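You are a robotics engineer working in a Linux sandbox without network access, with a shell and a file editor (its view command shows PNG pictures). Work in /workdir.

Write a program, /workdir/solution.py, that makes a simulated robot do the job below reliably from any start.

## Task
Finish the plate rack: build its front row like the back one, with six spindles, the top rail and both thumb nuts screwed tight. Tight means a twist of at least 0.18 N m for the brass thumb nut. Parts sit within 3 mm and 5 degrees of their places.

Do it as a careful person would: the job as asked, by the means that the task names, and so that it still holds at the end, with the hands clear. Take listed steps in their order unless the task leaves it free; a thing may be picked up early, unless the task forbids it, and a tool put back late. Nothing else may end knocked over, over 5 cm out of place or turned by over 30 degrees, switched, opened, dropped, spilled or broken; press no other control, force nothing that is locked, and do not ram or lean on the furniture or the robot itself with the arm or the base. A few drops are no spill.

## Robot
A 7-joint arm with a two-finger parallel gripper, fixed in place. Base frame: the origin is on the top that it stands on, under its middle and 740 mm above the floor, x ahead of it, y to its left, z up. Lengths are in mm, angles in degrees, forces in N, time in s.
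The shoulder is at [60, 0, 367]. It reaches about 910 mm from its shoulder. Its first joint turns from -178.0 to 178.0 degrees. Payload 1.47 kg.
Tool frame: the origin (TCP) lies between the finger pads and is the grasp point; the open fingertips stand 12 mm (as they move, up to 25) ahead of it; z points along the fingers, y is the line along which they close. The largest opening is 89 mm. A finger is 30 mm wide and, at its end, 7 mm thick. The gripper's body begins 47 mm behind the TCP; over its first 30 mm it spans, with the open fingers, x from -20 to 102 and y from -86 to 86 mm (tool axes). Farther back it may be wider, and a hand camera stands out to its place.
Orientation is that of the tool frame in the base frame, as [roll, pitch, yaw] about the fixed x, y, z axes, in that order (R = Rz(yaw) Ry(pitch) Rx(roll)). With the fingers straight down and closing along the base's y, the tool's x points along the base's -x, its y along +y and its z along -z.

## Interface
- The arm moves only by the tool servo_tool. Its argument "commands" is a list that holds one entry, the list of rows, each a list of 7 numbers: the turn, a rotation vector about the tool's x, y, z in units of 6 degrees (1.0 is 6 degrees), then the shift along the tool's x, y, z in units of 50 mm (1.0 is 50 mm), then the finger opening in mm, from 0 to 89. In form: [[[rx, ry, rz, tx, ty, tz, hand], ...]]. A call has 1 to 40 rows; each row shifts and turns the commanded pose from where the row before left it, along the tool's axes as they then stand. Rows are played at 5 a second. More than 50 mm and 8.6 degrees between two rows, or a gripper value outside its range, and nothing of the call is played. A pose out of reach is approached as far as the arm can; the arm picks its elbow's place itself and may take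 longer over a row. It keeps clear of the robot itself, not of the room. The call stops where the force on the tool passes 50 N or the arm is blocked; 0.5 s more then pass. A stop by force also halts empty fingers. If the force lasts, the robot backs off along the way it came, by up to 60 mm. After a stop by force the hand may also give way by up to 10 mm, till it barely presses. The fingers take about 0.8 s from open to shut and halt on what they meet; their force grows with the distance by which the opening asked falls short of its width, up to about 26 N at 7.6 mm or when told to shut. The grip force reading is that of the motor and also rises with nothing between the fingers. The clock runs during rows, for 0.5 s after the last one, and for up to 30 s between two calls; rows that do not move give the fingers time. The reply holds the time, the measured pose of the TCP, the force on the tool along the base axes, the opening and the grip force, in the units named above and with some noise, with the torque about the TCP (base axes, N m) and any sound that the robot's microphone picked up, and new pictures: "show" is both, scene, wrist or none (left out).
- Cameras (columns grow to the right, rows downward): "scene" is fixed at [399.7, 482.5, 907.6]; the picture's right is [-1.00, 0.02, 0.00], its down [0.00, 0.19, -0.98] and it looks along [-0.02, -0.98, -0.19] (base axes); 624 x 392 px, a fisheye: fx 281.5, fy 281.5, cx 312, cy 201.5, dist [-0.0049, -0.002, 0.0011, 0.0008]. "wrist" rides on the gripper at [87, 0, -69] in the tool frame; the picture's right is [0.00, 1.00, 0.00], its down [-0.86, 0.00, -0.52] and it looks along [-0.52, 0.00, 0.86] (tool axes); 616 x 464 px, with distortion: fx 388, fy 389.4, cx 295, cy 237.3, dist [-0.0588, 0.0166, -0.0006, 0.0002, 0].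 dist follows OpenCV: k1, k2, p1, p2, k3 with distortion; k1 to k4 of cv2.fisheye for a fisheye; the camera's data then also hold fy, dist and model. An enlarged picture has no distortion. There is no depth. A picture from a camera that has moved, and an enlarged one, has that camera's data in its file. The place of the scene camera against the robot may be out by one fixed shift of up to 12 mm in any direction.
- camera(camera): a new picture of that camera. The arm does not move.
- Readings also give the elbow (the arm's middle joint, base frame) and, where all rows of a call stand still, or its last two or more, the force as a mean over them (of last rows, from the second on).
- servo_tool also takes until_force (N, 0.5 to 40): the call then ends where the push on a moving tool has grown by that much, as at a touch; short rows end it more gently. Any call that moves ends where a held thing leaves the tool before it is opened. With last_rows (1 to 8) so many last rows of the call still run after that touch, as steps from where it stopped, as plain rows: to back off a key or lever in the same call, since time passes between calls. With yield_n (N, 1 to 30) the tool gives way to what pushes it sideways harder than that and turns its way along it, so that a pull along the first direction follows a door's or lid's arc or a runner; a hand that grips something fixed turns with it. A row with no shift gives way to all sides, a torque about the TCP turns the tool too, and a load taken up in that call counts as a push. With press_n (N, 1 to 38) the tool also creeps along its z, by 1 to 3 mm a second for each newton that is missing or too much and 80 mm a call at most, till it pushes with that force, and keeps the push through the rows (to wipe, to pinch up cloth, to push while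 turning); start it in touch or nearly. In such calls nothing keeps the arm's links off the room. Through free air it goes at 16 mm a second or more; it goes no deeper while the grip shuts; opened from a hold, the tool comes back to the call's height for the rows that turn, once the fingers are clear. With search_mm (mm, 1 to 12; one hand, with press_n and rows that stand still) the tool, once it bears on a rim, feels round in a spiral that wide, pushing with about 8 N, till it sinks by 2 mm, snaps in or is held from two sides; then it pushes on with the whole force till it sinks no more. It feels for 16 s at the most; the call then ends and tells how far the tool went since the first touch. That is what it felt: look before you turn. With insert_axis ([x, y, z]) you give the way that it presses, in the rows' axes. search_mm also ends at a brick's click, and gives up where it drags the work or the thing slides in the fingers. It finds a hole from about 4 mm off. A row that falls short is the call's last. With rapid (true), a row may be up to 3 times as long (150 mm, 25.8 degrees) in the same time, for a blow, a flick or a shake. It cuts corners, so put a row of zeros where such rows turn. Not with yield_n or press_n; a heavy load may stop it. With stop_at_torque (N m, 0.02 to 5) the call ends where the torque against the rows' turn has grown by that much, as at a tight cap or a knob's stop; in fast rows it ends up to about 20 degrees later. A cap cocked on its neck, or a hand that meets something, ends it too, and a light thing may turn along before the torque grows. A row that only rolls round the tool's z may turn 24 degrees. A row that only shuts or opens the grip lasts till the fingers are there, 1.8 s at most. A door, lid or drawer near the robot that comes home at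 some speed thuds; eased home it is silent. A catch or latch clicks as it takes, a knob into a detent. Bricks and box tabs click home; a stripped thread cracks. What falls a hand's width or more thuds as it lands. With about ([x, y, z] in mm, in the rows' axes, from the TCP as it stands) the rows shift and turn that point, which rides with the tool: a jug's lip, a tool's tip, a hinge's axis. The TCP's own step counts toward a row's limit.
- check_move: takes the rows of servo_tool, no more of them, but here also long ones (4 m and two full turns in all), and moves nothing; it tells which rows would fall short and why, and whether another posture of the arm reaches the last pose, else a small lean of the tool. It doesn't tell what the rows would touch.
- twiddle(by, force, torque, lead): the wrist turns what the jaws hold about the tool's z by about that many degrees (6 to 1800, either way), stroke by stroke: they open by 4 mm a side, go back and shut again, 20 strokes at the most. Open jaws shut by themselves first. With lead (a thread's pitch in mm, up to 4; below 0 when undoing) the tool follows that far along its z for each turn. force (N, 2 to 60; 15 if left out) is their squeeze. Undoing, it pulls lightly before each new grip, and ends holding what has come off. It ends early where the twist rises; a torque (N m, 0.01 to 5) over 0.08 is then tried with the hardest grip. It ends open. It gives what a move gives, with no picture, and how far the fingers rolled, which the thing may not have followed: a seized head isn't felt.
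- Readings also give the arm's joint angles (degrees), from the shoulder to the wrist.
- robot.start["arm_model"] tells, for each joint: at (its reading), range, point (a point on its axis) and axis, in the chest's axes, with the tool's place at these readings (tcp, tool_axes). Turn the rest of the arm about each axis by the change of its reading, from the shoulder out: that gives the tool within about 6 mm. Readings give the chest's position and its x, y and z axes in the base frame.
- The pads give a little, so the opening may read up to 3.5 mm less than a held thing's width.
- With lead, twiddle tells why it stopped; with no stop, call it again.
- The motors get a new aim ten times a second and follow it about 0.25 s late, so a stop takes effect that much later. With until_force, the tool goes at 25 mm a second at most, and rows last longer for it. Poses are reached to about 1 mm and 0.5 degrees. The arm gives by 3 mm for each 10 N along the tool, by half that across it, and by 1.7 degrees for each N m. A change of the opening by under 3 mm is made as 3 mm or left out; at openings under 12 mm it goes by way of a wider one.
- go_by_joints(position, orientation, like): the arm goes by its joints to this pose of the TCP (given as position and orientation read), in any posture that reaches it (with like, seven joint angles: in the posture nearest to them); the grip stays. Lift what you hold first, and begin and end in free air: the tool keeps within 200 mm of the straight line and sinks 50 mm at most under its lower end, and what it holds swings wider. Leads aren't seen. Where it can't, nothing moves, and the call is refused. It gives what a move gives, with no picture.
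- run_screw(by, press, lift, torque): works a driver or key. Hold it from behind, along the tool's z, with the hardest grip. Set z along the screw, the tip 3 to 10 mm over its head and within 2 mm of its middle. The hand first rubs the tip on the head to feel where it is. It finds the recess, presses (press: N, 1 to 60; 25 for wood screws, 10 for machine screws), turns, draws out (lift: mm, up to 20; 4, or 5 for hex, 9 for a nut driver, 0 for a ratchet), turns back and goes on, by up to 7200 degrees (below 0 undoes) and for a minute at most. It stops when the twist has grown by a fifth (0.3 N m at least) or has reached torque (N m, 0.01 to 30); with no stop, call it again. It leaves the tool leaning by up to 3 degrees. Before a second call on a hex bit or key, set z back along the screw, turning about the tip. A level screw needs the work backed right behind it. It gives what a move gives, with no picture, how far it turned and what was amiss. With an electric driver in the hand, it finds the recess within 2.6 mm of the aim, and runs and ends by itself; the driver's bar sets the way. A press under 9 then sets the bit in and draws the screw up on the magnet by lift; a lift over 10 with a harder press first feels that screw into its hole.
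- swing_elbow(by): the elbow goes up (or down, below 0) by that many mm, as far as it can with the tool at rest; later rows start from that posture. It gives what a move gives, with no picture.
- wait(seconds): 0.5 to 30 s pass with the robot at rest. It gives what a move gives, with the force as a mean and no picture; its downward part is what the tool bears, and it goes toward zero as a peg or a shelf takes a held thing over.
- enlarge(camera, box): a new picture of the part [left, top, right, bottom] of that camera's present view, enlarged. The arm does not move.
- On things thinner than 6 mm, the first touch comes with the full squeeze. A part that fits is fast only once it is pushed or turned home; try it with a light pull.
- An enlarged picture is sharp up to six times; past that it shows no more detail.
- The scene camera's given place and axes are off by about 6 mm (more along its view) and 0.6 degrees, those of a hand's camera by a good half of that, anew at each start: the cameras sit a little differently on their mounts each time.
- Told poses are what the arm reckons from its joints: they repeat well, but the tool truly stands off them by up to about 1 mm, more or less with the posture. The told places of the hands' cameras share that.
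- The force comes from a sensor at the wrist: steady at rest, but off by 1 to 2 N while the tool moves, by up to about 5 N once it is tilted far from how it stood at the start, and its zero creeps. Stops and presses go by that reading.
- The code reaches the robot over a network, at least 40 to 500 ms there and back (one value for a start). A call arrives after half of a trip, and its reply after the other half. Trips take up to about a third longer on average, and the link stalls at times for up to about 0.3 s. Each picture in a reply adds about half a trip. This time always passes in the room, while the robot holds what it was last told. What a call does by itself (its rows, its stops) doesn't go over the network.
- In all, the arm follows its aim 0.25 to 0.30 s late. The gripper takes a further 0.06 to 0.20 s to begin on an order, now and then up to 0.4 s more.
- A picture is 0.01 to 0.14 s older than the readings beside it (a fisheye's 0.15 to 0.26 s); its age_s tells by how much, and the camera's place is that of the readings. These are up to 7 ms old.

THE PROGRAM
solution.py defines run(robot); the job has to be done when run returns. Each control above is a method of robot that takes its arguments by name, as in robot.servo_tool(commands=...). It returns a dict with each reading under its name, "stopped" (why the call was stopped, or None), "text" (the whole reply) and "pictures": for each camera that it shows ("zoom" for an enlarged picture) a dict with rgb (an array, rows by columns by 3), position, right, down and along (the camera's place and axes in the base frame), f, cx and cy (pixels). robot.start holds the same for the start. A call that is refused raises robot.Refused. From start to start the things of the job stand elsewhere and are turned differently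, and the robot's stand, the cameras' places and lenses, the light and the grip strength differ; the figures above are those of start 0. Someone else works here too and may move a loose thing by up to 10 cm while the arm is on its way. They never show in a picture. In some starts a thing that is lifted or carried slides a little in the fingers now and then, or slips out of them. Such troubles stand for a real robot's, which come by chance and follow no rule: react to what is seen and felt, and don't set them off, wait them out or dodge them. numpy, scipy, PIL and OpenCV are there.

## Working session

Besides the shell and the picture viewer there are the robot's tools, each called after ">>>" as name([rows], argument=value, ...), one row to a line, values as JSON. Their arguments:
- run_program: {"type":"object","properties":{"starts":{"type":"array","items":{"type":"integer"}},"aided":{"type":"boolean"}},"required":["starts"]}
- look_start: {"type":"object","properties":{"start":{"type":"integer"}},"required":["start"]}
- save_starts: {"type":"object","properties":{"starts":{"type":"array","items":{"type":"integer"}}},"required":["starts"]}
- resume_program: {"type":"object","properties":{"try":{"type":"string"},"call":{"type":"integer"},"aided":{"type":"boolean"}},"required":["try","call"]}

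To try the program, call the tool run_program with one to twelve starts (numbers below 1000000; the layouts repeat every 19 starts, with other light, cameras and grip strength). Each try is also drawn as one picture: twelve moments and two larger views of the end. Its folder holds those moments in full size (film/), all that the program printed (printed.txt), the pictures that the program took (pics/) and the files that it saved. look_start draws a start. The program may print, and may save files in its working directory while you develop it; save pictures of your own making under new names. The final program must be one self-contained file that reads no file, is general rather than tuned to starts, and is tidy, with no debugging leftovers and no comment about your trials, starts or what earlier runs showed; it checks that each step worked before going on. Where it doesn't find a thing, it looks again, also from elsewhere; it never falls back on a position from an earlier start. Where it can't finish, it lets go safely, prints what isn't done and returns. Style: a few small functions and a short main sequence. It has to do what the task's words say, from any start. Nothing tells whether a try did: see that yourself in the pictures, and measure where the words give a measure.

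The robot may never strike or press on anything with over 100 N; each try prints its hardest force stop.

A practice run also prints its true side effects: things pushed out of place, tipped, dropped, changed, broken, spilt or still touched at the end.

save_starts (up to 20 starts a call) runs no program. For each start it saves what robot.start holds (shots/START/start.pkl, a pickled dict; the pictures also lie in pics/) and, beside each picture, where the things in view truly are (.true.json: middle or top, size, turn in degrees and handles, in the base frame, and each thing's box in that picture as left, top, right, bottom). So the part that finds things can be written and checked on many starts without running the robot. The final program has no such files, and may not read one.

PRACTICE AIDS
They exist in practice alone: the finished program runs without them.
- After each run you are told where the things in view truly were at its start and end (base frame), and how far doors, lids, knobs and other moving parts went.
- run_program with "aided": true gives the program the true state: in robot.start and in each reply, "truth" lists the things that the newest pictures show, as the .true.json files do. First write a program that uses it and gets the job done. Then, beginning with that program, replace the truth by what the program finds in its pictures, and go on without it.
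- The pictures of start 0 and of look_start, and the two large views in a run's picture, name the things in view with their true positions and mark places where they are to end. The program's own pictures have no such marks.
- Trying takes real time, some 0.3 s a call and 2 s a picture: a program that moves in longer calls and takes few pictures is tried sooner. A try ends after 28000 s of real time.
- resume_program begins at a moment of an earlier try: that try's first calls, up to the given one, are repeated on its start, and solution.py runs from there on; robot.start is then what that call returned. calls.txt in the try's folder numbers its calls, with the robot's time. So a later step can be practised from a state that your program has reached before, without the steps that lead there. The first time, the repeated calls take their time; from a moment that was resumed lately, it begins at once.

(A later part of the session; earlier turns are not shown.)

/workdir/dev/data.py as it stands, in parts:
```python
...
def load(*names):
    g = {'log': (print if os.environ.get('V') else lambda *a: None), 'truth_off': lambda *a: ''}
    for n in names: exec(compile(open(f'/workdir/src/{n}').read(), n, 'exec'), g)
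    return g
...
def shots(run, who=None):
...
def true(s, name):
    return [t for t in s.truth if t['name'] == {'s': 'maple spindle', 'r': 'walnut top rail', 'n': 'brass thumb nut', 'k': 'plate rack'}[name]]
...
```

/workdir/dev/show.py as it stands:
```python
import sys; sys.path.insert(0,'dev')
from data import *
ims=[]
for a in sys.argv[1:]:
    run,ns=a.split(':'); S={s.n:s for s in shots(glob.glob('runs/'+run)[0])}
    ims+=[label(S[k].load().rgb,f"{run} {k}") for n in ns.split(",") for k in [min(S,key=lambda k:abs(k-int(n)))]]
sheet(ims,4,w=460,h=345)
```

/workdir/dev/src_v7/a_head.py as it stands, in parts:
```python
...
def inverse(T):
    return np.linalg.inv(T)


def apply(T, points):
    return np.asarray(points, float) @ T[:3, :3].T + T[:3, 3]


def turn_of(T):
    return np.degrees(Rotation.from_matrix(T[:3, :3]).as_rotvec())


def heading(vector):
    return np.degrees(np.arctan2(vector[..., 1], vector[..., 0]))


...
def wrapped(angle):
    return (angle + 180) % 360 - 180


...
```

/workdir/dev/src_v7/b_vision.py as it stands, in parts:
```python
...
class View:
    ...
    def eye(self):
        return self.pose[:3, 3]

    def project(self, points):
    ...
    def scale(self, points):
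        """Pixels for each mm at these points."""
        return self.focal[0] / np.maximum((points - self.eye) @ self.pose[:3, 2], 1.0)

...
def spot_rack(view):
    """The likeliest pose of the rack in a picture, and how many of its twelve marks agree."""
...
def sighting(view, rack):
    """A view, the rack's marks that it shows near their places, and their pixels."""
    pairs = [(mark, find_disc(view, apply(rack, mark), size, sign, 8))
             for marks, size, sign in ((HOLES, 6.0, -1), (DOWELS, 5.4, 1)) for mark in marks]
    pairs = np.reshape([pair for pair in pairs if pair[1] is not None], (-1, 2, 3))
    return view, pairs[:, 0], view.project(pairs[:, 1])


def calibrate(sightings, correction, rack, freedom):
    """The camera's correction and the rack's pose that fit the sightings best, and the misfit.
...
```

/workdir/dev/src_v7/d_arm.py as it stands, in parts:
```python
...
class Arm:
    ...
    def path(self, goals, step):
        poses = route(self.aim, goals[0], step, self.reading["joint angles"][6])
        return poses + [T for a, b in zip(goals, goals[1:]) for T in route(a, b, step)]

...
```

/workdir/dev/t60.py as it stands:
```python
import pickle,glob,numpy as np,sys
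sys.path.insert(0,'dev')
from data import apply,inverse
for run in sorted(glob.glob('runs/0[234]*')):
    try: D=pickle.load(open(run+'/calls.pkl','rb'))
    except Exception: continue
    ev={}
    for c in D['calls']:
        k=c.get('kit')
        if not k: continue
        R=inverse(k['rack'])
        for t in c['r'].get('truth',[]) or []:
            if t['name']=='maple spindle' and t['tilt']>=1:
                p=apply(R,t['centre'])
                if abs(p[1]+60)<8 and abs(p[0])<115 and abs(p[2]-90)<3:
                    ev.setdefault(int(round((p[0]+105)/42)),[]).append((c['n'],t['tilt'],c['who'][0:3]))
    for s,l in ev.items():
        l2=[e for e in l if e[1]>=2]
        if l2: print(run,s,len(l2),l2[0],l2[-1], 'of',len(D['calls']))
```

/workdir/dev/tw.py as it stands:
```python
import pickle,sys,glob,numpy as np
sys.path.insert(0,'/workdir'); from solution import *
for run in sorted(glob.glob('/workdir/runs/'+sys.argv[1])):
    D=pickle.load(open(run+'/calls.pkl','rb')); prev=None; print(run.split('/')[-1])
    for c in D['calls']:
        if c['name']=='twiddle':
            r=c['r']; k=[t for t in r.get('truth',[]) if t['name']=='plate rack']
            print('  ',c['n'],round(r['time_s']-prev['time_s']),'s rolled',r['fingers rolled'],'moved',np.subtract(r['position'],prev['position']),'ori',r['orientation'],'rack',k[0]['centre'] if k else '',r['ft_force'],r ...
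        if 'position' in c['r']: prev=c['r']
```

```bash
cd /workdir; grep -h "confirm spindle" runs/045*/log.txt | awk '{print $5}' | sort | head -8 | tr '\n' ' '; echo; grep -B1 "TROUBLE the spindle does not" runs/045*/log.txt | grep confirm | cut -c1-160; python dev/tw.py '045*' | cut -c1-200
```

```text
0.54 0.58 0.59 0.6 0.61 0.62 0.63 0.63 
runs/045_start142/log.txt-[253 303s] confirm spindle 0.79 [ 4.4 -4.7  0. ] true-seen [-1.1  1.8  0.6] tilt 2
runs/045_start147/log.txt-[68 122s] confirm spindle 0.62 [-0.8 -5.2  0. ] true-seen [1.5 1.9 0.4] tilt 2
runs/045_start149/log.txt-[145 200s] confirm spindle 0.59 [4.9 3.  0. ] true-seen [-2.4 -1.1 -0. ] tilt 2
runs/045_start149/log.txt-[202 271s] confirm spindle 0.7 [5.5 0.2 0.1] true-seen [-2.5  0.5 -0.1] tilt 2
045_start140
   316 62 s rolled 1070.0 moved [ 0.1  0.8 -1.8] ori [-179.6, -0.9, -110.2] rack [360.0, 366.0, 111.0] [0.5, 0.5, -0.5] [3.7, 54.6, 173.4] 
   319 62 s rolled 1060.0 moved [ 0.6  0.  -2. ] ori [-179.2, -0.1, -100.1] rack [360.0, 366.0, 111.0] [0.5, 0.6, -0.2] [-0.4, 52.6, 166.1] 
   325 14 s rolled 31.0 moved [ 0.9 -0.4  0.1] ori [-179.9, 0.1, 83.0] rack [360.0, 366.0, 111.0] [0.6, 0.8, -0.3] [-14.8, 54.1, -7.7] the twist at the wrist rose to the torqu
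   328 35 s rolled 193.0 moved [ 0.7  0.6 -1.2] ori [-180.0, -0.1, 46.0] rack [360.0, 366.0, 111.0] [0.5, 0.5, -0.3] [-11.7, 53.2, 27.4] the twist at the wrist rose to the torqu
   361 62 s rolled 1080.0 moved [ 0.3  0.7 -2.6] ori [-179.4, 0.0, -135.2] rack [359.0, 366.0, 111.0] [0.4, 0.5, -0.3] [24.3, 48.3, 157.9] 
   367 63 s rolled 1080.0 moved [ 0.1  1.3 -3.2] ori [180.0, 0.9, -135.4] rack [359.0, 366.0, 111.0] [0.7, 0.5, -0.4] [25.4, 46.7, 157.1] 
   370 12 s rolled 10.0 moved [-0.1  0.3 -0.2] ori [-180.0, 0.0, 25.2] rack [359.0, 366.0, 111.0] [0.7, 0.5, -0.1] [8.6, 44.2, 9.4] the twist at the wrist rose to the torqu
   372 30 s rolled 240.0 moved [-0.6  1.2 -1.2] ori [-179.9, 0.2, -22.7] rack [359.0, 365.0, 111.0] [0.8, 0.8, -0.5] [12.7, 44.6, 54.1] 
045_start141
   324 63 s rolled 1080.0 moved [ 1.4  0.  -3.3] ori [179.3, -0.4, -135.4] rack [350.0, 111.0, 111.0] [0.2, -0.7, -0.4] [20.9, 46.9, 167.4] 
   330 63 s rolled 1080.0 moved [ 1.5 -0.3 -3.7] ori [179.4, -0.5, -135.8] rack [350.0, 111.0, 111.0] [0.5, -0.6, 0.1] [21.8, 46.6, 167.3] 
   336 13 s rolled 11.0 moved [ 0.1 -0.1 -0.2] ori [180.0, 0.0, 25.9] rack [350.0, 111.0, 111.0] [0.6, -0.8, -0.2] [8.6, 43.6, 16.1] the twist at the wrist rose to the torqu
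   338 19 s rolled 240.0 moved [ 0.6  1.1 -1.1] ori [179.9, 0.2, -14.2] rack [349.0, 111.0, 111.0] [0.6, -1.1, -0.1] [11.2, 43.9, 54.2] 
   388 68 s rolled 990.0 moved [ 0.6  1.3 -3.3] ori [-179.1, 0.3, -106.2] rack [349.0, 111.0, 111.0] [0.3, -0.6, -0.3] [4.9, 52.0, 93.5] 
   393 68 s rolled 1000.0 moved [ 1.1  0.8 -1.8] ori [-179.9, 0.6, -115.3] rack [349.0, 111.0, 111.0] [0.1, -0.6, -0.1] [6.4, 52.2, 101.0] 
   395 27 s rolled 183.0 moved [ 0.9  0.3 -2. ] ori [-180.0, 0.3, 31.6] rack [348.0, 111.0, 111.0] [0.2, -0.6, -0.3] [-31.5, 58.1, -16.4] the twist at the wrist rose to the torqu
   397 30 s rolled 198.0 moved [-1.1  0.4 -1.7] ori [-179.9, 0.1, 25.7] rack [348.0, 111.0, 111.0] [0.8, -0.7, -0.2] [-41.5, 64.4, -2.7] the twist at the wrist rose to the torqu
045_start142
   377 63 s rolled 1080.0 moved [ 0.3 -0.5 -3.4] ori [179.9, -0.1, 149.8] rack [430.0, -376.0, 111.0] [0.0, 0.2, 0.3] [25.9, 61.0, 163.4] 
   383 64 s rolled 1080.0 moved [ 0.  -0.4 -3. ] ori [-179.8, 0.2, 149.5] rack [430.0, -376.0, 111.0] [-0.1, 0.4, -0.1] [27.6, 60.7, 162.7] 
   389 12 s rolled 10.0 moved [ 0.1  0.3 -0.3] ori [179.8, -0.1, -42.2] rack [430.0, -376.0, 111.0] [0.1, 0.4, 0.1] [6.9, 56.5, 7.0] the twist at the wrist rose to the torqu
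   395 40 s rolled 240.0 moved [ 0.4 -0.1 -0.5] ori [-180.0, 0.0, -49.4] rack [430.0, -376.0, 111.0] [0.2, 0.4, 0.1] [8.0, 57.0, 13.4] 
   428 64 s rolled 1050.0 moved [ 0.3  0.1 -3. ] ori [179.5, 0.0, 148.7] rack [430.0, -376.0, 111.0] [0.2, 0.3, 0.1] [-1.8, 44.2, 156.7] 
   430 63 s rolled 1050.0 moved [ 0.6  0.4 -2.4] ori [179.5, -0.9, 149.3] rack [430.0, -376.0, 111.0] [0.4, 0.5, 0.1] [-2.1, 44.9, 156.6] 
   433 14 s rolled 82.0 moved [ 0.8  1.4 -0.4] ori [-179.9, -0.1, -152.7] rack [430.0, -376.0, 111.0] [0.5, 0.4, 0.3] [-3.3, 43.1, 99.6] the twist at the wrist rose to the torqu
   439 27 s rolled 97.0 moved [ 0.1  0.3 -2.5] ori [179.8, -0.4, -97.2] rack [430.0, -375.0, 111.0] [0.6, 0.4, 0.3] [-4.1, 42.6, 44.8] the twist at the wrist rose to the torqu
045_start143
   413 62 s rolled 1070.0 moved [ 0.5  0.6 -2. ] ori [179.4, 0.1, -96.1] rack [339.0, 428.0, 111.0] [-0.1, 0.0, 0.3] [5.4, 58.4, 162.4] 
   419 62 s rolled 1070.0 moved [ 1.2 -0.5 -2.5] ori [179.9, -0.4, -95.1] rack [339.0, 428.0, 111.0] [-0.1, 0.1, 0.2] [3.6, 58.4, 162.6] 
   425 15 s rolled 49.0 moved [ 0.2  0.3 -0.2] ori [-179.9, 0.0, 15.2] rack [338.0, 428.0, 111.0] [-0.3, 0.1, 0.4] [-9.0, 58.0, 59.9] the twist at the wrist rose to the torqu
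   431 20 s rolled 240.0 moved [ 0.3  0.6 -1.8] ori [179.8, 0.2, 14.8] rack [339.0, 428.0, 111.0] [-0.2, 0.1, 0.3] [-8.9, 58.5, 60.2] 
   536 62 s rolled 1060.0 moved [ 0.6  0.2 -3.6] ori [179.9, 0.7, -115.4] rack [339.0, 427.0, 111.0] [-0.3, 0.2, 0.4] [14.9, 44.1, 154.6] 
   542 62 s rolled 1070.0 moved [ 1.3  0.2 -2.4] ori [179.4, -0.3, -125.4] rack [339.0, 427.0, 111.0] [0.0, 0.2, 0.7] [16.3, 45.1, 163.3] 
   548 13 s rolled 31.0 moved [ 0.3 -0.3  0.3] ori [179.9, 0.2, 66.2] rack [339.0, 427.0, 111.0] [-0.3, 0.2, 0.5] [5.8, 43.6, -19.8] the twist at the wrist rose to the torqu
   550 12 s rolled 11.0 moved [ 0.1  0.3 -0.3] ori [-180.0, 0.2, 31.3] rack [339.0, 427.0, 111.0] [-0.4, 0.3, 0.7] [7.3, 43.6, 13.9] the twist at the wrist rose to the torqu
045_start144
   394 63 s rolled 1080.0 moved [ 0.2  0.9 -3. ] ori [-179.5, 0.5, 149.8] rack [428.0, -369.0, 111.0] [0.5, -0.1, -0.5] [26.7, 60.8, 163.0] 
   397 63 s rolled 1080.0 moved [ 0.   0.2 -2. ] ori [179.7, 0.9, 149.3] rack [428.0, -369.0, 111.0] [0.3, -0.3, -0.2] [28.3, 60.4, 162.3] 
   400 12 s rolled 10.0 moved [ 0.4  0.2 -0.2] ori [180.0, 0.1, -42.7] rack [428.0, -369.0, 111.0] [0.2, -0.2, -0.3] [7.2, 57.6, 7.0] the twist at the wrist rose to the torqu
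   402 26 s rolled 182.0 moved [ 0.2  0.6 -0.4] ori [179.9, 0.3, -51.7] rack [428.0, -369.0, 111.0] [0.6, 0.1, -0.1] [8.3, 58.0, 15.4] the twist at the wrist rose to the torqu
   525 66 s rolled 1090.0 moved [ 0.5  0.7 -2.3] ori [179.4, -0.6, 110.2] rack [427.0, -369.0, 111.0] [0.5, 0.1, -0.4] [26.9, 48.9, 175.0] 
   528 74 s rolled 1039.0 moved [-0.3  0.  -2. ] ori [179.3, -0.5, -179.0] rack [427.0, -369.0, 111.0] [0.3, -0.4, -0.4] [10.2, 44.9, 117.2] the twist at the wrist rose to the torqu
   530 12 s rolled 1.0 moved [ 0.  -0.3 -0.2] ori [180.0, 0.1, -65.5] rack [427.0, -369.0, 111.0] [0.6, -0.3, -0.9] [6.6, 43.5, 6.6] the twist at the wrist rose to the torqu
045_start145
   315 64 s rolled 1090.0 moved [ 0.5 -0.1 -4.2] ori [-179.8, 0.1, 170.4] rack [582.0, 87.0, 231.0] [-0.3, 0.2, 0.7] [12.6, 72.7, 175.3] 
   318 65 s rolled 1070.0 moved [ 0.5  0.3 -3.4] ori [-179.6, 0.0, -170.1] rack [582.0, 87.0, 231.0] [-0.5, -0.2, 0.6] [9.2, 72.0, 158.0] 
   324 13 s rolled 9.0 moved [ 0.2  0.2 -0.1] ori [180.0, 0.0, -23.4] rack [582.0, 87.0, 231.0] [-0.5, -0.3, 0.8] [2.0, 71.5, 15.9] the twist at the wrist rose to the torqu
   326 14 s rolled 30.0 moved [ 0.4  0.1 -0.4] ori [179.8, 0.0, 27.2] rack [581.0, 87.0, 231.0] [-0.7, -0.1, 0.8] [-0.6, 71.2, -33.1] the twist at the wrist rose to the torqu
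   355 63 s rolled 1060.0 moved [ 1.   0.5 -2.6] ori [179.2, 0.4, -145.1] rack [582.0, 87.0, 231.0] [-0.2, -0.3, 0.6] [11.3, 79.3, 160.5] 
   357 63 s rolled 1060.0 moved [ 0.3  0.1 -2.3] ori [179.3, -0.2, -145.2] rack [582.0, 87.0, 231.0] [-0.4, 0.5, 0.3] [11.5, 79.9, 160.6] 
   363 15 s rolled 46.0 moved [ 0.9  0.  -0.1] ori [-179.9, -0.4, 7.1] rack [582.0, 87.0, 231.0] [-0.5, 0.0, 0.7] [-3.1, 77.6, 15.8] the twist at the wrist rose to the torqu
   368 39 s rolled 240.0 moved [-0.1  0.3 -1.4] ori [-179.9, 0.3, -15.9] rack [582.0, 87.0, 231.0] [-0.4, -0.1, 0.5] [-0.7, 78.4, 37.7] 
045_start146
   346 63 s rolled 1080.0 moved [-0.3 -1.2 -1.7] ori [-179.9, 0.6, -165.6] rack [589.0, 2.0, 111.0] [-0.3, 0.0, -0.2] [17.5, 58.9, 169.2] 
   351 63 s rolled 1080.0 moved [ 0.  -0.3 -1.6] ori [179.2, 0.4, -165.7] rack [589.0, 2.0, 111.0] [-0.2, 0.0, -0.3] [17.9, 58.9, 168.9] 
   354 27 s rolled 183.0 moved [ 0.  -0.1 -0.4] ori [179.8, 0.1, 10.4] rack [589.0, 2.0, 111.0] [-0.3, 0.1, -0.5] [-3.2, 57.8, 5.9] the twist at the wrist rose to the torqu
   358 28 s rolled 240.0 moved [-0.4  0.   0.9] ori [179.8, 0.0, -43.9] rack [589.0, 2.0, 111.0] [-0.4, 0.0, -0.2] [2.9, 57.9, 56.4] 
   393 62 s rolled 1050.0 moved [-0.4 -0.6 -1.9] ori [179.7, 0.3, -165.1] rack [589.0, 2.0, 111.0] [-0.3, -0.2, -0.3] [1.0, 44.2, 154.9] 
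   395 63 s rolled 1050.0 moved [-0.4 -0.5 -3.6] ori [179.6, -0.1, -165.1] rack [589.0, 2.0, 111.0] [-0.4, -0.1, -0.4] [1.0, 43.6, 154.9] 
   400 38 s rolled 360.0 moved [-0.3 -0.7 -1.9] ori [-180.0, 0.0, -31.8] rack [589.0, 2.0, 111.0] [-0.2, 0.1, -0.3] [-0.6, 43.5, 22.9] the twist at the wrist rose to the torqu
   402 27 s rolled 240.0 moved [ 0.  -0.5  0.1] ori [-179.7, 0.5, -74.8] rack [589.0, 2.0, 111.0] [-0.1, 0.1, -0.2] [0.6, 43.7, 64.8] 
045_start147
   605 63 s rolled 1070.0 moved [-0.3  0.4 -1.6] ori [-179.9, 0.4, 159.5] rack [467.0, -317.0, 111.0] [0.3, 0.0, 0.3] [27.0, 61.8, 159.7] 
   607 64 s rolled 1070.0 moved [ 0.9 -0.7 -2.3] ori [179.5, 0.0, 159.9] rack [467.0, -317.0, 111.0] [0.2, 0.0, 0.3] [27.0, 62.0, 159.3] 
   610 15 s rolled 47.0 moved [ 0.9  0.2 -0.2] ori [179.9, -0.2, -28.2] rack [467.0, -317.0, 111.0] [0.7, -0.1, -0.1] [5.0, 57.5, 0.5] the twist at the wrist rose to the torqu
   614 21 s rolled 240.0 moved [ 0.  -0.5 -0.5] ori [-179.9, 0.0, -89.8] rack [467.0, -317.0, 111.0] [0.8, 0.1, 0.1] [12.5, 58.4, 57.4] 
   646 64 s rolled 1050.0 moved [ 0.2 -0.2 -4.2] ori [-179.6, -0.1, 164.9] rack [467.0, -317.0, 111.0] [0.8, 0.2, 0.1] [-2.3, 43.4, 152.0] 
   652 63 s rolled 1050.0 moved [ 0.7  1.2 -1.8] ori [-179.1, 0.2, 164.5] rack [467.0, -316.0, 111.0] [0.7, 0.2, 0.1] [-2.2, 42.5, 152.6] 
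   654 25 s rolled 153.0 moved [ 0.5  0.1 -0.5] ori [180.0, 0.5, -21.7] rack [466.0, -316.0, 111.0] [0.5, -0.3, 0.0] [-6.1, 43.8, -18.5] the twist at the wrist rose to the torqu
   658 28 s rolled 240.0 moved [ 0.3  0.7 -1. ] ori [-180.0, 0.0, -104.1] rack [466.0, -316.0, 111.0] [0.6, -0.3, 0.1] [-3.7, 42.9, 62.1] 
045_start148
   314 64 s rolled 1070.0 moved [-0.1  0.3 -3.7] ori [179.8, 0.5, -170.9] rack [585.0, 87.0, 231.0] [0.1, 0.3, 0.0] [10.4, 72.1, 158.0] 
   320 64 s rolled 1070.0 moved [-0.3  1.2 -2.8] ori [179.1, 0.2, -170.1] rack [585.0, 87.0, 231.0] [-0.1, 0.4, -0.1] [10.7, 72.8, 157.2] 
   326 13 s rolled 20.0 moved [-0.2 -0.5 -0.1] ori [179.8, -0.1, -31.5] rack [585.0, 88.0, 231.0] [-0.3, 0.1, 0.2] [2.1, 71.9, 24.0] the twist at the wrist rose to the torqu
   328 54 s rolled 206.0 moved [-0.9  0.1 -1. ] ori [180.0, 0.0, -34.3] rack [585.0, 88.0, 231.0] [-0.3, 0.2, 0.2] [2.4, 71.7, 26.6] the twist at the wrist rose to the torqu
   356 64 s rolled 1050.0 moved [ 0.1 -0.2 -2.2] ori [179.0, 0.0, -135.3] rack [585.0, 88.0, 231.0] [-0.3, 0.2, -0.2] [10.5, 81.3, 151.3] 
   358 64 s rolled 1060.0 moved [ 0.6  0.  -2.9] ori [179.3, 0.3, -145.7] rack [585.0, 87.0, 231.0] [0.2, 0.0, -0.1] [12.0, 79.7, 160.8] 
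   360 14 s rolled 40.0 moved [-0.2  0.1 -0.5] ori [179.9, -0.1, 16.2] rack [585.0, 87.0, 231.0] [0.2, 0.1, -0.2] [-4.2, 79.0, 7.2] the twist at the wrist rose to the torqu
   362 37 s rolled 189.0 moved [ 0.   0.  -1.4] ori [180.0, -0.3, 35.1] rack [585.0, 88.0, 231.0] [0.2, -0.2, -0.1] [-5.7, 78.5, -11.0] the twist at the wrist rose to the torqu
045_start149
   365 64 s rolled 1080.0 moved [-0.3  0.  -3.5] ori [179.8, -0.2, -165.7] rack [549.0, 69.0, 111.0] [-0.2, -0.3, -0.4] [17.9, 58.0, 175.8] 
   367 64 s rolled 1080.0 moved [ 0.  0. -3.] ori [179.5, -0.1, -165.7] rack [549.0, 68.0, 111.0] [-0.3, -0.3, -0.3] [18.4, 57.5, 175.4] 
   373 12 s rolled 10.0 moved [0.1 0.8 0.2] ori [-180.0, -0.3, 2.4] rack [549.0, 68.0, 111.0] [-0.2, -0.2, -0.3] [-0.7, 55.0, 19.4] the twist at the wrist rose to the torqu
   375 20 s rolled 240.0 moved [-0.6  0.9 -0.8] ori [179.7, -0.1, -44.9] rack [549.0, 68.0, 111.0] [0.0, -0.3, -0.2] [3.3, 55.8, 64.3] 
   410 63 s rolled 1060.0 moved [ 0.4  0.5 -3.3] ori [179.5, 0.4, -160.9] rack [549.0, 68.0, 111.0] [-0.1, -0.4, -0.3] [7.7, 44.0, 155.6] 
   412 63 s rolled 1060.0 moved [-0.1 -0.6 -3.6] ori [179.3, 0.3, -160.0] rack [549.0, 68.0, 111.0] [-0.1, -0.1, -0.1] [8.4, 43.6, 154.0] 
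   418 14 s rolled 40.0 moved [ 0.2 -0.8 -0.5] ori [179.7, 0.3, 9.9] rack [549.0, 68.0, 111.0] [-0.2, -0.3, -0.2] [-1.2, 43.8, -7.9] the twist at the wrist rose to the torqu
   423 13 s rolled 16.0 moved [ 0.4 -0.3 -0.2] ori [179.9, -0.2, -20.2] rack [549.0, 68.0, 111.0] [0.0, -0.4, -0.3] [0.5, 43.2, 20.7] the twist at the wrist rose to the torqu
045_start150
   313 63 s rolled 1070.0 moved [-1.2  0.5 -3.9] ori [-179.9, 0.7, -110.5] rack [414.0, 417.0, 111.0] [0.2, 0.1, 0.5] [11.3, 60.8, 166.7] 
   315 63 s rolled 1060.0 moved [-1.2  0.4 -3.7] ori [-179.7, 0.1, -100.5] rack [414.0, 417.0, 111.0] [-0.1, -0.1, 0.2] [7.0, 60.8, 159.2] 
   318 14 s rolled 31.0 moved [-1.1  0.7  0. ] ori [179.9, 0.1, 80.5] rack [414.0, 417.0, 111.0] [-0.3, 0.0, 0.3] [-16.3, 62.5, -8.7] the twist at the wrist rose to the torqu
   324 38 s rolled 240.0 moved [-0.9  0.3 -1.2] ori [179.9, -0.1, 57.9] rack [414.0, 417.0, 111.0] [0.1, 0.0, 0.2] [-13.3, 61.6, 12.2] 
   361 63 s rolled 1060.0 moved [-2.5  1.8 -2.8] ori [-179.0, 0.4, -115.5] rack [414.0, 417.0, 111.0] [-0.2, 0.0, -0.2] [2.6, 43.0, 156.1] 
   363 63 s rolled 1060.0 moved [-2.3  1.4 -2.5] ori [-179.4, 0.8, -115.6] rack [414.0, 417.0, 111.0] [0.0, -0.1, 0.0] [3.4, 42.3, 155.5] 
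   366 14 s rolled 63.0 moved [-2.4  1.2 -0.3] ori [179.7, 0.1, -28.3] rack [414.0, 417.0, 111.0] [0.1, -0.3, 0.0] [2.6, 44.0, 68.7] the twist at the wrist rose to the torqu
   372 34 s rolled 194.0 moved [-1.   0.8 -0.8] ori [179.8, -0.4, 26.8] rack [413.0, 417.0, 111.0] [0.3, -0.4, 0.0] [2.0, 42.9, 14.1] the twist at the wrist rose to the torqu
045_start151
   677 63 s rolled 1060.0 moved [ 2.1  3.2 -2.9] ori [179.2, 0.1, -100.5] rack [343.0, 157.0, 111.0] [-0.2, -1.1, 0.0] [8.7, 43.7, 147.6] 
   679 63 s rolled 1070.0 moved [ 1.   2.7 -2.2] ori [-179.9, 0.0, -110.5] rack [343.0, 158.0, 111.0] [0.1, -0.7, -0.2] [9.9, 43.0, 157.1] 
   685 13 s rolled 30.0 moved [ 0.7 -0.1  0.9] ori [179.9, -0.1, 83.0] rack [342.0, 158.0, 111.0] [-0.1, -0.8, -0.4] [4.7, 42.4, -32.6] the twist at the wrist rose to the torqu
   687 12 s rolled 1.0 moved [-0.6  1.3  0.2] ori [179.9, -0.1, 54.7] rack [342.0, 158.0, 111.0] [0.1, -1.2, -0.5] [5.4, 42.5, -4.6] the twist at the wrist rose to the torqu
   782 64 s rolled 970.0 moved [ 4.3  0.9 -1.4] ori [-179.0, 0.2, -70.7] rack [342.0, 157.0, 111.0] [-0.4, -0.4, -0.4] [12.4, 54.3, 63.5] 
   788 65 s rolled 990.0 moved [ 3.3  1.2 -2.9] ori [-179.8, 0.8, -90.4] rack [341.0, 157.0, 111.0] [-0.4, 0.3, -0.2] [15.7, 54.4, 80.7] 
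   794 29 s rolled 195.0 moved [1.5 0.4 0.3] ori [180.0, 0.1, 30.4] rack [340.0, 157.0, 111.0] [-0.3, 0.0, -0.3] [-22.3, 56.4, -11.1] the twist at the wrist rose to the torqu
   796 12 s rolled 1.0 moved [0.3 0.2 0.5] ori [180.0, 0.0, -4.1] rack [340.0, 156.0, 111.0] [-0.1, -0.2, -0.3] [-14.6, 54.6, 17.4] the twist at the wrist rose to the torqu
```

```bash
cd /workdir; grep -E "calib|level|stock|lowered|felt|touched|option top|hover top" runs/045_start151/log.txt | cut -c1-200 | head -60; grep -h calib runs/04[25]*/log.txt
```

```text
[16 27s] calib [12, 12, 12, 9, 11] 0.19 [-2.  -4.3 -0.3] [-0.3 -0.1 -0.6]
[23 37s] level Holder [(0.62, 0.63), (0.56, 0.6), (0.61, 0.59), (0.33, 0.44), (0.45, 0.42)]
[23 37s] level Nut [(0.73, 0.72)]
[30 47s] level Holder [(0.39, 0.65), (0.52, 0.6), (0.19, 0.58), (0.45, 0.57), (0.48, 0.55)]
[30 47s] level Nut [(0.67, 0.61), (0.21, 0.43), (0.19, 0.36)]
[30 47s] level Rail [(0.6, 0.18), (0.22, 0.17), (0.44, 0.15), (0.21, 0.14), (0.4, 0.13)]
[30 47s] stock 4 [('spi', -242.0, 69.0, 0.0), ('spi', -242.0, -1.0, 0.0), ('spi', -242.0, -71.0, 0.0), ('thu', -258.0, -139.0, 0.0), ('spi', 240.0, -9.0, -0.0), ('thu', 239.0, -153.0, -0.0), ('top', -
[39 59s] level Holder [(0.57, 0.63), (0.51, 0.6), (0.6, 0.59), (0.32, 0.43), (0.05, 0.42)]
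[39 59s] level Nut [(0.81, 0.71)]
[46 69s] level Holder [(0.52, 0.67), (0.58, 0.63), (0.23, 0.59), (0.57, 0.58), (0.4, 0.55)]
[46 69s] level Nut [(0.72, 0.62), (0.21, 0.41), (0.2, 0.34)]
[46 69s] level Rail [(0.59, 0.18), (0.22, 0.16), (0.42, 0.14), (0.21, 0.13), (0.4, 0.13)]
[46 69s] stock 6 [('spi', -242.0, 68.0, -0.0), ('spi', -242.0, -2.0, -0.0), ('spi', -242.0, -72.0, -0.0), ('thu', -257.0, -139.0, 0.0), ('spi', 240.0, -10.0, 0.0), ('spi', 240.0, 60.0, 0.0), ('spi', 2
[82 113s] lowered spindle True 0.3 [0.1, -0.5, 0.2]
[116 150s] lowered spindle True 0.4 [0.1, -0.5, 0.3]
[150 188s] lowered spindle True 0.3 [0.6, -0.4, 0.5]
[190 233s] lowered spindle True -0.1 [-0.2, -1.0, 0.4]
[230 278s] lowered spindle True 0.3 [-0.3, -0.9, 1.4]
[260 310s] felt -7.8
[263 311s] felt spindle [41. 40. 53.] -15.6 [3.6 1.5 0.5] true-seen [ 3.9  2.3 11.1] tilt 2
[268 317s] felt -0.3
[271 319s] felt spindle [53. 56. 51.] -10.0 [1.2 0.  2. ] true-seen [5.3 5.  9. ] tilt 1
[278 328s] lowered spindle True 11.4 [-0.6, -0.6, 0.6]
[279 332s] lowered spindle True -3.9 [-1.3, -1.3, 1.4]
[290 344s] lowered spindle True 14.3 [0.2, -0.8, 0.8]
[291 346s] lowered spindle True 13.7 [0.3, -0.6, -0.1]
[299 356s] lowered spindle True -2.9 [-0.3, -1.1, 1.0]
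[322 385s] option top rail 0 3.01 r 245.0 lean -24.0 roll 0.0 at [-42.   0.  -1.] span 277.0 [-20.  31.  -7.]
[325 391s] hover top rail 0.64 [-3.4  0.5  0. ]
[327 395s] touched 30.481818858295902
[360 442s] option top rail 2 4.36 r 246.0 lean -24.0 roll -5.0 at [-42.  -0.   5.] span 281.0 [-13.  34. -18.]
[364 443s] option top rail 2 4.36 r 246.0 lean -24.0 roll -5.0 at [-42.  -0.   5.] span 281.0 [-13.  34. -18.]
[367 450s] hover top rail 0.65 [-0.8  0.7 -0. ]
[370 456s] touched 11.088718537188612
[407 504s] option top rail 5 6.84 r 247.0 lean -24.0 roll -8.0 at [-42.   1.  13.] span 287.0 [ -9.  37. -24.]
[414 506s] option top rail 5 6.84 r 247.0 lean -24.0 roll -8.0 at [-42.   1.  13.] span 287.0 [ -9.  37. -24.]
[417 513s] hover top rail 0.67 [-0.6  0.7 -0. ]
[433 538s] lowered top rail True 32.7 [0.0, -0.8, 1.1]
[441 548s] lowered top rail True 31.2 [1.1, 0.0, -0.9]
[448 556s] lowered top rail True 32.3 [-0.1, -0.6, 0.9]
[454 563s] lowered top rail True 32.1 [-0.1, 0.4, 0.1]
[461 572s] lowered top rail True 29.7 [0.2, -0.7, -1.4]
[470 583s] lowered top rail True 30.1 [-0.1, -1.2, -1.1]
[475 589s] lowered top rail True 31.2 [-0.4, -1.3, 0.2]
[484 600s] lowered top rail True 32.7 [-0.3, -0.5, 0.8]
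[493 611s] lowered top rail True 29.6 [0.0, -0.3, -1.1]
[502 622s] lowered top rail True 31.8 [-0.2, -0.4, 0.3]
[507 628s] lowered top rail True 31.5 [0.1, -0.3, -0.3]
[516 643s] lowered top rail True 0.8 [-0.1, -0.2, -0.2]
[580 730s] lowered thumb nut True 10.3 [-0.3, -1.0, 0.4]
[590 741s] lowered thumb nut True 10.0 [-0.4, -1.5, 1.0]
[600 752s] lowered thumb nut True 10.1 [0.0, -0.8, 0.7]
[610 762s] lowered thumb nut True 10.0 [-0.1, -1.1, 0.4]
[620 773s] lowered thumb nut True 10.1 [-0.1, -0.8, 0.2]
[627 780s] lowered thumb nut True 10.2 [0.0, -0.8, 1.4]
[637 790s] lowered thumb nut True 10.0 [0.1, -1.0, 0.1]
[647 801s] lowered thumb nut True 9.6 [-0.2, -1.1, 0.8]
[654 808s] lowered thumb nut True 9.9 [-0.2, -1.4, 0.3]
[660 814s] lowered thumb nut True 9.7 [-0.5, -1.0, 0.5]
[666 820s] lowered thumb nut True 2.9 [0.0, -0.9, -0.2]
[16 29s] calib [12, 12, 12, 10, 10] 0.11 [-2.1 -0.8  2.4] [-0.   0.1 -0.2]
[16 31s] calib [11, 12, 12, 11, 12] 0.09 [-1.6 -1.8  2.6] [0.2 0.1 0.4]
[15 29s] calib [12, 11, 11, 11, 11] 0.07 [ 2.6  1.8 12.4] [0.  0.1 0.5]
[15 28s] calib [11, 10, 11, 11, 11] 0.12 [ 0.5 -0.3  4.7] [-0.3  0.   0.3]
[15 28s] calib [9, 11, 12, 10, 10] 0.14 [-0.4 -2.1  2.2] [-0.1  0.1  0.3]
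[15 28s] calib [10, 12, 10, 12, 12] 0.09 [-1.2 -1.   7. ] [-0.2  0.6 -0.2]
[15 27s] calib [8, 8, 11, 11, 8] 0.15 [ 1.4  3.  -4. ] [ 0.1 -0.2  0. ]
[20 47s] calib [12, 12, 12, 10, 11] 0.12 [ 1.   2.8 -1. ] [ 0.1  0.6 -0.6]
[18 28s] calib [12, 10, 11, 10, 11] 0.12 [-0.4 -1.5 -1.1] [-0.1 -0.3 -0.3]
[13 25s] calib [10, 10, 11, 11, 11] 0.09 [-1.4 -1.8  1.6] [-0.1 -0.  -0.1]
[18 29s] calib [11, 11, 11, 11, 11] 0.11 [ 4.8 -2.3  1.2] [-0.2 -0.1  0.2]
[18 38s] calib [11, 12, 11, 12, 12] 0.12 [-5.1 -1.1  3. ] [-0.1 -0.3  0. ]
[19 32s] calib [10, 10, 11, 11, 10] 0.14 [ 1.  -0.7 -2. ] [-0.2  0.3  0.2]
[15 32s] calib [11, 10, 11, 11, 11] 0.12 [-4.4 -4.2  0.1] [ 0.   0.2 -0.6]
[14 32s] calib [10, 12, 11, 12, 12] 0.18 [-0.7 -1.6  0.6] [-0.1  0.1 -0.2]
[16 37s] calib [11, 11, 11, 11, 11] 0.06 [-1.2  1.3  2.3] [-0.2 -0.1  0.4]
[13 26s] calib [11, 11, 11, 11, 11] 0.26 [-1.4 -0.1  0.4] [-0.2  0.3 -0.5]
[16 27s] calib [12, 12, 12, 9, 11] 0.19 [-2.  -4.3 -0.3] [-0.3 -0.1 -0.6]
```

```bash
cd /workdir; grep -E "standing|lowered top" runs/045_start149/log.txt runs/045_start147/log.txt| cut -c1-150; python dev/t60.py | grep 045
```

```text
runs/045_start149/log.txt:[162 221s] standing 0.53 [ 6.   2.9 -0.1] true-seen [-0.2 -0.1  0.1] tilt 2
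runs/045_start149/log.txt:[220 293s] standing 0.55 [ 6.4  0.2 -0.1] true-seen [-0.2  0.4  0.1] tilt 2
runs/045_start149/log.txt:[304 396s] standing 0.58 [-0.1  0.1  0. ] true-seen [-0.2 -0.4 -0. ] tilt 0
runs/045_start149/log.txt:[304 396s] standing 0.62 [-0.2  0.   0. ] true-seen [ 0.4 -0.5 -0. ] tilt 0
runs/045_start149/log.txt:[304 396s] standing 0.61 [-0.   0.2  0. ] true-seen [ 0.7 -0.7 -0. ] tilt 0
runs/045_start149/log.txt:[304 396s] standing 0.59 [-0.2  0.1  0. ] true-seen [ 0.1  0.2 -0. ] tilt 0
runs/045_start149/log.txt:[304 396s] standing 0.56 [-0. -0.  0.] true-seen [ 0.4 -0.6 -0. ] tilt 0
runs/045_start149/log.txt:[304 396s] standing 0.57 [-0.3  0.1  0. ] true-seen [ 0.   0.3 -0. ] tilt 0
runs/045_start149/log.txt:[327 440s] lowered top rail True -0.2 [-0.5, -0.1, -0.4]
runs/045_start147/log.txt:[88 152s] standing 0.53 [-0.4 -6.3 -0.1] true-seen [ 0.8 -0.2  0.5] tilt 2
runs/045_start147/log.txt:[395 670s] standing 0.21 [ 0.1 -0.3 -0. ] true-seen [42.3  0.8  0.4] tilt 0
runs/045_start147/log.txt:[544 949s] standing 0.57 [-0.   0.1  0. ] true-seen [ 0.2 -0.6  0.4] tilt 0
runs/045_start147/log.txt:[544 949s] standing 0.6 [-0.   0.5  0. ] true-seen [ 0.2 -0.4  0.4] tilt 0
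runs/045_start147/log.txt:[544 949s] standing 0.55 [0.2 0.3 0. ] true-seen [-0.  -0.6  0.4] tilt 0
runs/045_start147/log.txt:[544 949s] standing 0.56 [0.5 0.5 0. ] true-seen [-0.2 -0.1  0.4] tilt 0
runs/045_start147/log.txt:[544 949s] standing 0.56 [-0.1  0.4  0. ] true-seen [ 0.1 -0.3  0.4] tilt 0
runs/045_start147/log.txt:[544 949s] standing 0.59 [-0.6 -0.7  0. ] true-seen [ 0.3 -0.1  0.4] tilt 180
runs/045_start147/log.txt:[569 1005s] lowered top rail True 0.0 [-0.2, -1.0, 1.2]
runs/045_start142 5 47 (251, 2, ['play', 'grip', 'release']) (297, 2, ['play', 'grip', 'close_on']) of 444
runs/045_start147 2 35 (66, 2, ['play', 'grip', 'release']) (100, 2, ['zoom', 'see_gap', 'carry_spindle']) of 662
runs/045_start147 4 1 (366, 3, ['play', 'feel_down', 'feel_spindle']) (366, 3, ['play', 'feel_down', 'feel_spindle']) of 662
runs/045_start147 5 140 (522, 180, ['play', 'feel_down', 'lower_into']) (661, 180, ['look', 'look_from', 'recheck_rack']) of 662
runs/045_start149 0 32 (143, 2, ['play', 'grip', 'release']) (174, 2, ['play', 'feel_down', 'close_on']) of 427
runs/045_start149 3 54 (200, 2, ['play', 'grip', 'release']) (253, 2, ['play', 'grip', 'release']) of 427
```

```bash
cd /workdir; cat > dev/t62.py <<'E'
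import sys; sys.path.insert(0,'dev')
from data import *
for run in sorted(sum([glob.glob('runs/'+a) for a in sys.argv[1:]],[])):
    try: D=pickle.load(open(run+'/calls.pkl','rb'))
    except Exception: continue
    c=next((c for c in D['calls'] if c.get('kit')),None)
    if c is None or c['n']<5: continue
    rack=c['kit']['rack']; ts=[t for cc in D['calls'][:c['n']] for t in cc['r'].get('truth',[]) or [] if t['name']=='plate rack']
    if not ts: continue
    t=ts[-1]; n=int(run.split('start')[1])
    print(run[5:],n%19,'err',(rack[:3,3]-[*t['centre'][:2],t['foot_top_z'][0]]).round(1),round(wrapped(heading(rack[:3,0])-t['yaw']),1),'corr',D['correction'][:3,3].round(1),turn_of(D['correction']).round(2))
E
python dev/t62.py '03[15]*' '042*' '045*'
```

```text
031_start100 5 err [ 0.1 -0.5  0.2] -0.2 corr [ 2.2 -3.   2.9] [-0.18  0.1  -0.04]
031_start101 6 err [-0.3 -0.8 -0.2] -0.2 corr [-2.5  1.1 -5.2] [ 0.06 -0.11 -0.27]
031_start102 7 err [-0.8 -0.6 -0.6] -0.3 corr [2.1 2.5 4.7] [0.01 0.01 0.37]
031_start103 8 err [-0.8  0.1 -0.5] -0.0 corr [ 1.2 -0.8  2.3] [ 0.33  0.09 -0.02]
031_start104 9 err [ 0.1  0.4 -0.9] -0.6 corr [-1.   1.2 -4.7] [-0.11  0.13 -0.14]
031_start107 12 err [-0.2 -0.7  0.6] 0.1 corr [-3.3 -0.3  1.4] [-0.23  0.17 -0.5 ]
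031_start108 13 err [-0.7 -0.1 -0. ] 0.1 corr [-3.1  1.2  0.5] [-0.08  0.41 -0.18]
031_start110 15 err [ 0.4 -0.4 -0.1] -0.5 corr [0.1 3.9 0.8] [ 0.05 -0.13  0.17]
035_start123 9 err [ 0.   0.2 -0.5] -0.5 corr [ 1.5 -4.8 -2.4] [-0.22  0.51  0.04]
035_start124 10 err [-0.9 -0.3 -1.3] -0.2 corr [ 2.1  1.9 -5.2] [-0.23 -0.28 -0.1 ]
035_start125 11 err [ 1.3 -0.2  0.4] 0.2 corr [ 2.6  1.9 11.7] [0.01 0.1  0.43]
035_start126 12 err [-0.2 -0.6 -0.2] -0.1 corr [ 0.4 -0.  -0. ] [0.22 0.33 0.14]
035_start127 13 err [ 0.7 -0.7  0.2] 0.0 corr [ 1.9  0.5 -7.7] [-0.06  0.02  0.26]
035_start128 14 err [ 0.9 -0.7 -0.8] -0.4 corr [-0.9  0.3  0.3] [ 0.21 -0.05  0.43]
035_start129 15 err [ 0.2  0.2 -0.7] -0.6 corr [ 2.4 -0.8  2.1] [-0.1  -0.03  0.16]
035_start130 16 err [-0.8  0.1 -0. ] 0.5 corr [ 0.6 -0.3  4.6] [-0.31 -0.    0.26]
035_start131 17 err [ 0.7 -0.6 -0.2] -0.2 corr [ 0.5  6.  -2.3] [ 0.14  0.17 -0.37]
035_start132 18 err [-0.9 -0.6 -0.6] -0.4 corr [-0.3 -2.   1.5] [-0.14  0.11  0.37]
035_start133 0 err [ 0.4 -0.9  0.7] -0.1 corr [ 2.2 -0.2  0.6] [ 0.3  -0.14 -0.29]
035_start134 1 err [ 0.7 -0.5 -0.2] -0.1 corr [-1.5 -1.1  7.1] [-0.24  0.6  -0.42]
042_start116 2 err [ 1.5  1.2 -0.4] -0.3 corr [-2.1 -0.8  2.4] [-0.01  0.06 -0.22]
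042_start122 8 err [ 0.8 -0.4  0.4] -0.4 corr [-1.6 -1.8  2.6] [0.21 0.06 0.43]
042_start125 11 err [ 1.3 -0.1 -0.3] 0.2 corr [ 2.6  1.8 12.4] [0.02 0.1  0.46]
042_start130 16 err [-0.8  0.  -0. ] 0.5 corr [ 0.5 -0.3  4.7] [-0.32  0.01  0.26]
042_start132 18 err [-0.9 -0.5 -1.3] -0.4 corr [-0.4 -2.1  2.2] [-0.11  0.14  0.28]
042_start134 1 err [ 0.6 -0.5  0. ] -0.4 corr [-1.2 -1.   7. ] [-0.24  0.56 -0.15]
045_start140 7 err [-1.1 -0.7  0.8] 0.2 corr [ 1.4  3.  -4. ] [ 0.15 -0.19  0.02]
045_start141 8 err [-0.  -0.1 -0.9] 0.1 corr [ 1.   2.8 -1. ] [ 0.14  0.65 -0.56]
045_start142 9 err [-1.   1.  -0.6] -0.1 corr [-0.4 -1.5 -1.1] [-0.11 -0.29 -0.27]
045_start143 10 err [-0.2  0.5 -0.8] -0.3 corr [-1.4 -1.8  1.6] [-0.1  -0.03 -0.1 ]
045_start144 11 err [-0.  -0.2 -0.2] 0.2 corr [ 4.8 -2.3  1.2] [-0.17 -0.06  0.18]
045_start145 12 err [ 0.3 -0.4  0.2] 0.2 corr [-5.1 -1.1  3. ] [-0.06 -0.26  0.04]
045_start146 13 err [0.5 0.1 1.4] 0.1 corr [ 1.  -0.7 -2. ] [-0.25  0.27  0.17]
045_start147 14 err [ 0.4  0.1 -0.4] -0.2 corr [-4.4 -4.2  0.1] [ 0.04  0.21 -0.59]
045_start148 15 err [ 0.7 -0.   1. ] -0.5 corr [-0.7 -1.6  0.6] [-0.11  0.1  -0.19]
045_start149 16 err [-0.3  0.5 -0. ] 0.5 corr [-1.2  1.3  2.3] [-0.16 -0.13  0.36]
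045_start150 17 err [ 0.8 -0.7  0.1] 0.6 corr [-1.4 -0.1  0.4] [-0.24  0.3  -0.48]
045_start151 18 err [-0.8  0.2 -4.3] 0.6 corr [-2.  -4.3 -0.3] [-0.29 -0.12 -0.64]
```

```bash
cd /workdir; cat > dev/t63.py <<'E'
import sys; sys.path.insert(0,'dev')
from data import *
import pickle
def get(run):
    f=run+'/sight.pkl'
    D=pickle.load(open(run+'/calls.pkl','rb'))
    S=[s for s in shots(run,['locate_rack']) if 'scan_for_rack' not in s.who]
    out=[]
    for s in S:
        v=s.load(); v.pose=v.told
        seen,score=spot_rack(v)
        if score>=5: out.append((s,sighting(v,seen)))
    t=[t for s in S for t in true(s,'k')][-1]
    return D,out,t
if __name__=='__main__':
  for a in sys.argv[1:]:
    run=glob.glob('runs/'+a)[0]; D,out,t=get(run)
    rack0=next(c for c in D['calls'] if c.get('kit'))['kit']['rack']
    corr,rack,mis=calibrate([o[1] for o in out],np.eye(4),rack0,30)
    print(run,rack[:3,3],t['centre'],t['foot_top_z'],corr[:3,3],mis,out[0][1][0].focal,out[0][1][0].centre,out[0][1][0].dist)
    for s,(v,marks,pix) in out:
        v.pose=v.told@corr; P=apply(rack,marks); e=(v.project(P)-pix)/v.scale(P)[:,None]
        print(' eye',apply(inverse(rack),v.eye).round(),'dir',(inverse(rack)@v.pose)[:3,2].round(2),s.r['joint angles'],'age',D['calls'][s.n]['pics']['wrist'].get('age_s'))
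        print('   ',e[:,0].round(1),'\n   ',e[:,1].round(1), marks[:,2].round())
E
OMP_NUM_THREADS=1 python dev/t63.py 045_start151 042_start132; rm -f pics/m.png; python dev/show.py '045_start151:5,8,11,13,16,18,20,23'
```

```text
runs/045_start151 [343.24 158.15   9.74] [344.0, 158.0, 111.0] [14.0, 208.0] [-2.   -4.34 -0.29] 0.18973827258073506 [388.  389.4] [295.  237.3] [-0.06  0.02 -0.    0.    0.  ]
 eye [-36. -45. 435.] dir [ 0.12  0.09 -0.99] [36.5, -26.6, -19.7, 138.7, 13.3, 75.2, -114.8] age 0.104
    [ 0.  -0.  -0.2  0.   0.1 -0.   0.1  0.1  0.1  0.  -0.  -0. ] 
    [-0.2  0.   0.1  0.2  0.4  0.1 -0.1 -0.1  0.   0.1  0.1  0.2] [ 22.  22.  22.  22.  22.  22. 178. 178. 178. 178. 178. 178.]
 eye [-103.  -70.  416.] dir [ 0.31  0.16 -0.94] [35.9, -32.1, -4.8, 144.2, 9.0, 67.6, -91.4] age 0.116
    [ 0.1 -0.1 -0.   0.1 -0.1 -0.1 -0.2 -0.2 -0.2 -0.3 -0.4 -0.4] 
    [-0.5 -0.1 -0.6 -0.7 -0.6 -0.3 -0.6 -0.5 -0.4 -0.3 -0.3 -0.2] [ 22.  22.  22.  22.  22.  22. 178. 178. 178. 178. 178. 178.]
 eye [-23.  33. 434.] dir [ 0.07 -0.13 -0.99] [12.1, -56.5, 16.0, 162.4, 20.3, 51.2, -15.8] age 0.127
    [0.6 0.6 0.7 0.7 0.6 0.7 0.3 0.4 0.5 0.6 0.6 0.6] 
    [ 0.1 -0.   0.1  0.   0.1  0.1 -0.   0.1  0.1  0.1  0.1  0.2] [ 22.  22.  22.  22.  22.  22. 178. 178. 178. 178. 178. 178.]
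 eye [108.  47. 416.] dir [-0.31 -0.16 -0.94] [14.1, -32.4, 13.0, 144.0, -4.6, 67.0, 87.2] age 0.127
    [-19.9 -20.5 -21.2 -21.8 -22.5 -16.1 -17.2 -18.4 -19.5] 
    [32.  32.8 33.9 34.7 35.6 32.4 34.2 36.  37.7] [ 22.  22.  22.  22.  22. 178. 178. 178. 178.]
 eye [ 52.   6. 435.] dir [-0.14 -0.05 -0.99] [23.3, -26.2, 19.2, 138.4, -13.5, 75.1, 114.8] age 0.117
    [ 0.2  0.1 -0.1 -0.   0.1 -0.   0.1  0.   0.1  0.1  0.1] 
    [-0.  -0.2 -0.2 -0.3 -0.2 -0.4  0.1 -0.1 -0.1 -0.3 -0.3] [ 22.  22.  22.  22.  22.  22. 178. 178. 178. 178. 178.]
runs/042_start132 [343.09 157.54  12.69] [344.0, 158.0, 111.0] [14.0, 208.0] [-0.41 -2.08  2.19] 0.14404055222818973 [388.  389.4] [295.  237.3] [-0.06  0.02 -0.    0.    0.  ]
 eye [-38. -46. 438.] dir [ 0.11  0.09 -0.99] [37.4, -26.6, -19.7, 137.4, 13.4, 76.7, -114.4] age 0.019
    [ 0.   0.6  0.7  0.1  0.1  0.1 -0.   0.1  0.1] 
    [-0.  -0.1 -0.  -0.1  0.   0.   0.1  0.1  0. ] [ 22.  22.  22. 178. 178. 178. 178. 178. 178.]
 eye [-102.  -74.  420.] dir [ 0.3   0.18 -0.94] [36.6, -32.6, -4.9, 143.3, 9.2, 68.8, -91.3] age 0.015
    [ 0.3  0.2  0.2  0.1  0.3 -0.  -0.1 -0.1 -0.1 -0.1 -0.1] 
    [-0.1 -0.2 -0.2 -0.   0.3  0.1  0.2  0.2  0.1  0.   0.1] [ 22.  22.  22.  22.  22. 178. 178. 178. 178. 178. 178.]
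 eye [-25.  29. 438.] dir [ 0.08 -0.13 -0.99] [12.1, -56.9, 15.7, 161.2, 19.9, 53.0, -15.9] age 0.044
    [-0.3 -0.2 -0.1 -0.2 -0.1 -0.1 -0.3 -0.1 -0.1 -0.  -0.  -0.2] 
    [ 0.2  0.2  0.2 -0.  -0.3 -0.2  0.3  0.3  0.2  0.2  0.1  0.1] [ 22.  22.  22.  22.  22.  22. 178. 178. 178. 178. 178. 178.]
 eye [103.  44. 419.] dir [-0.3  -0.17 -0.94] [10.2, -34.4, 16.4, 143.7, -1.7, 68.2, 84.0] age 0.022
    [-0.2 -0.2 -0.3 -0.2 -0.4 -0.6 -0.1 -0.  -0.  -0.1] 
    [ 0.6  0.5  0.1 -0.1 -0.2 -0.4  0.1 -0.2 -0.3 -0.5] [ 22.  22.  22.  22.  22.  22. 178. 178. 178. 178.]
 eye [ 46.   2. 438.] dir [-0.13 -0.05 -0.99] [18.6, -28.5, 23.8, 138.3, -11.1, 75.7, 111.9] age 0.024
    [ 0.4  0.3  0.1  0.2  0.2 -0.2  0.4  0.4  0.4  0.4] 
    [ 0.   0.  -0.2 -0.  -0.1 -0.  -0.2 -0.3 -0.3 -0.2] [ 22.  22.  22.  22.  22.  22. 178. 178. 178. 178.]
```

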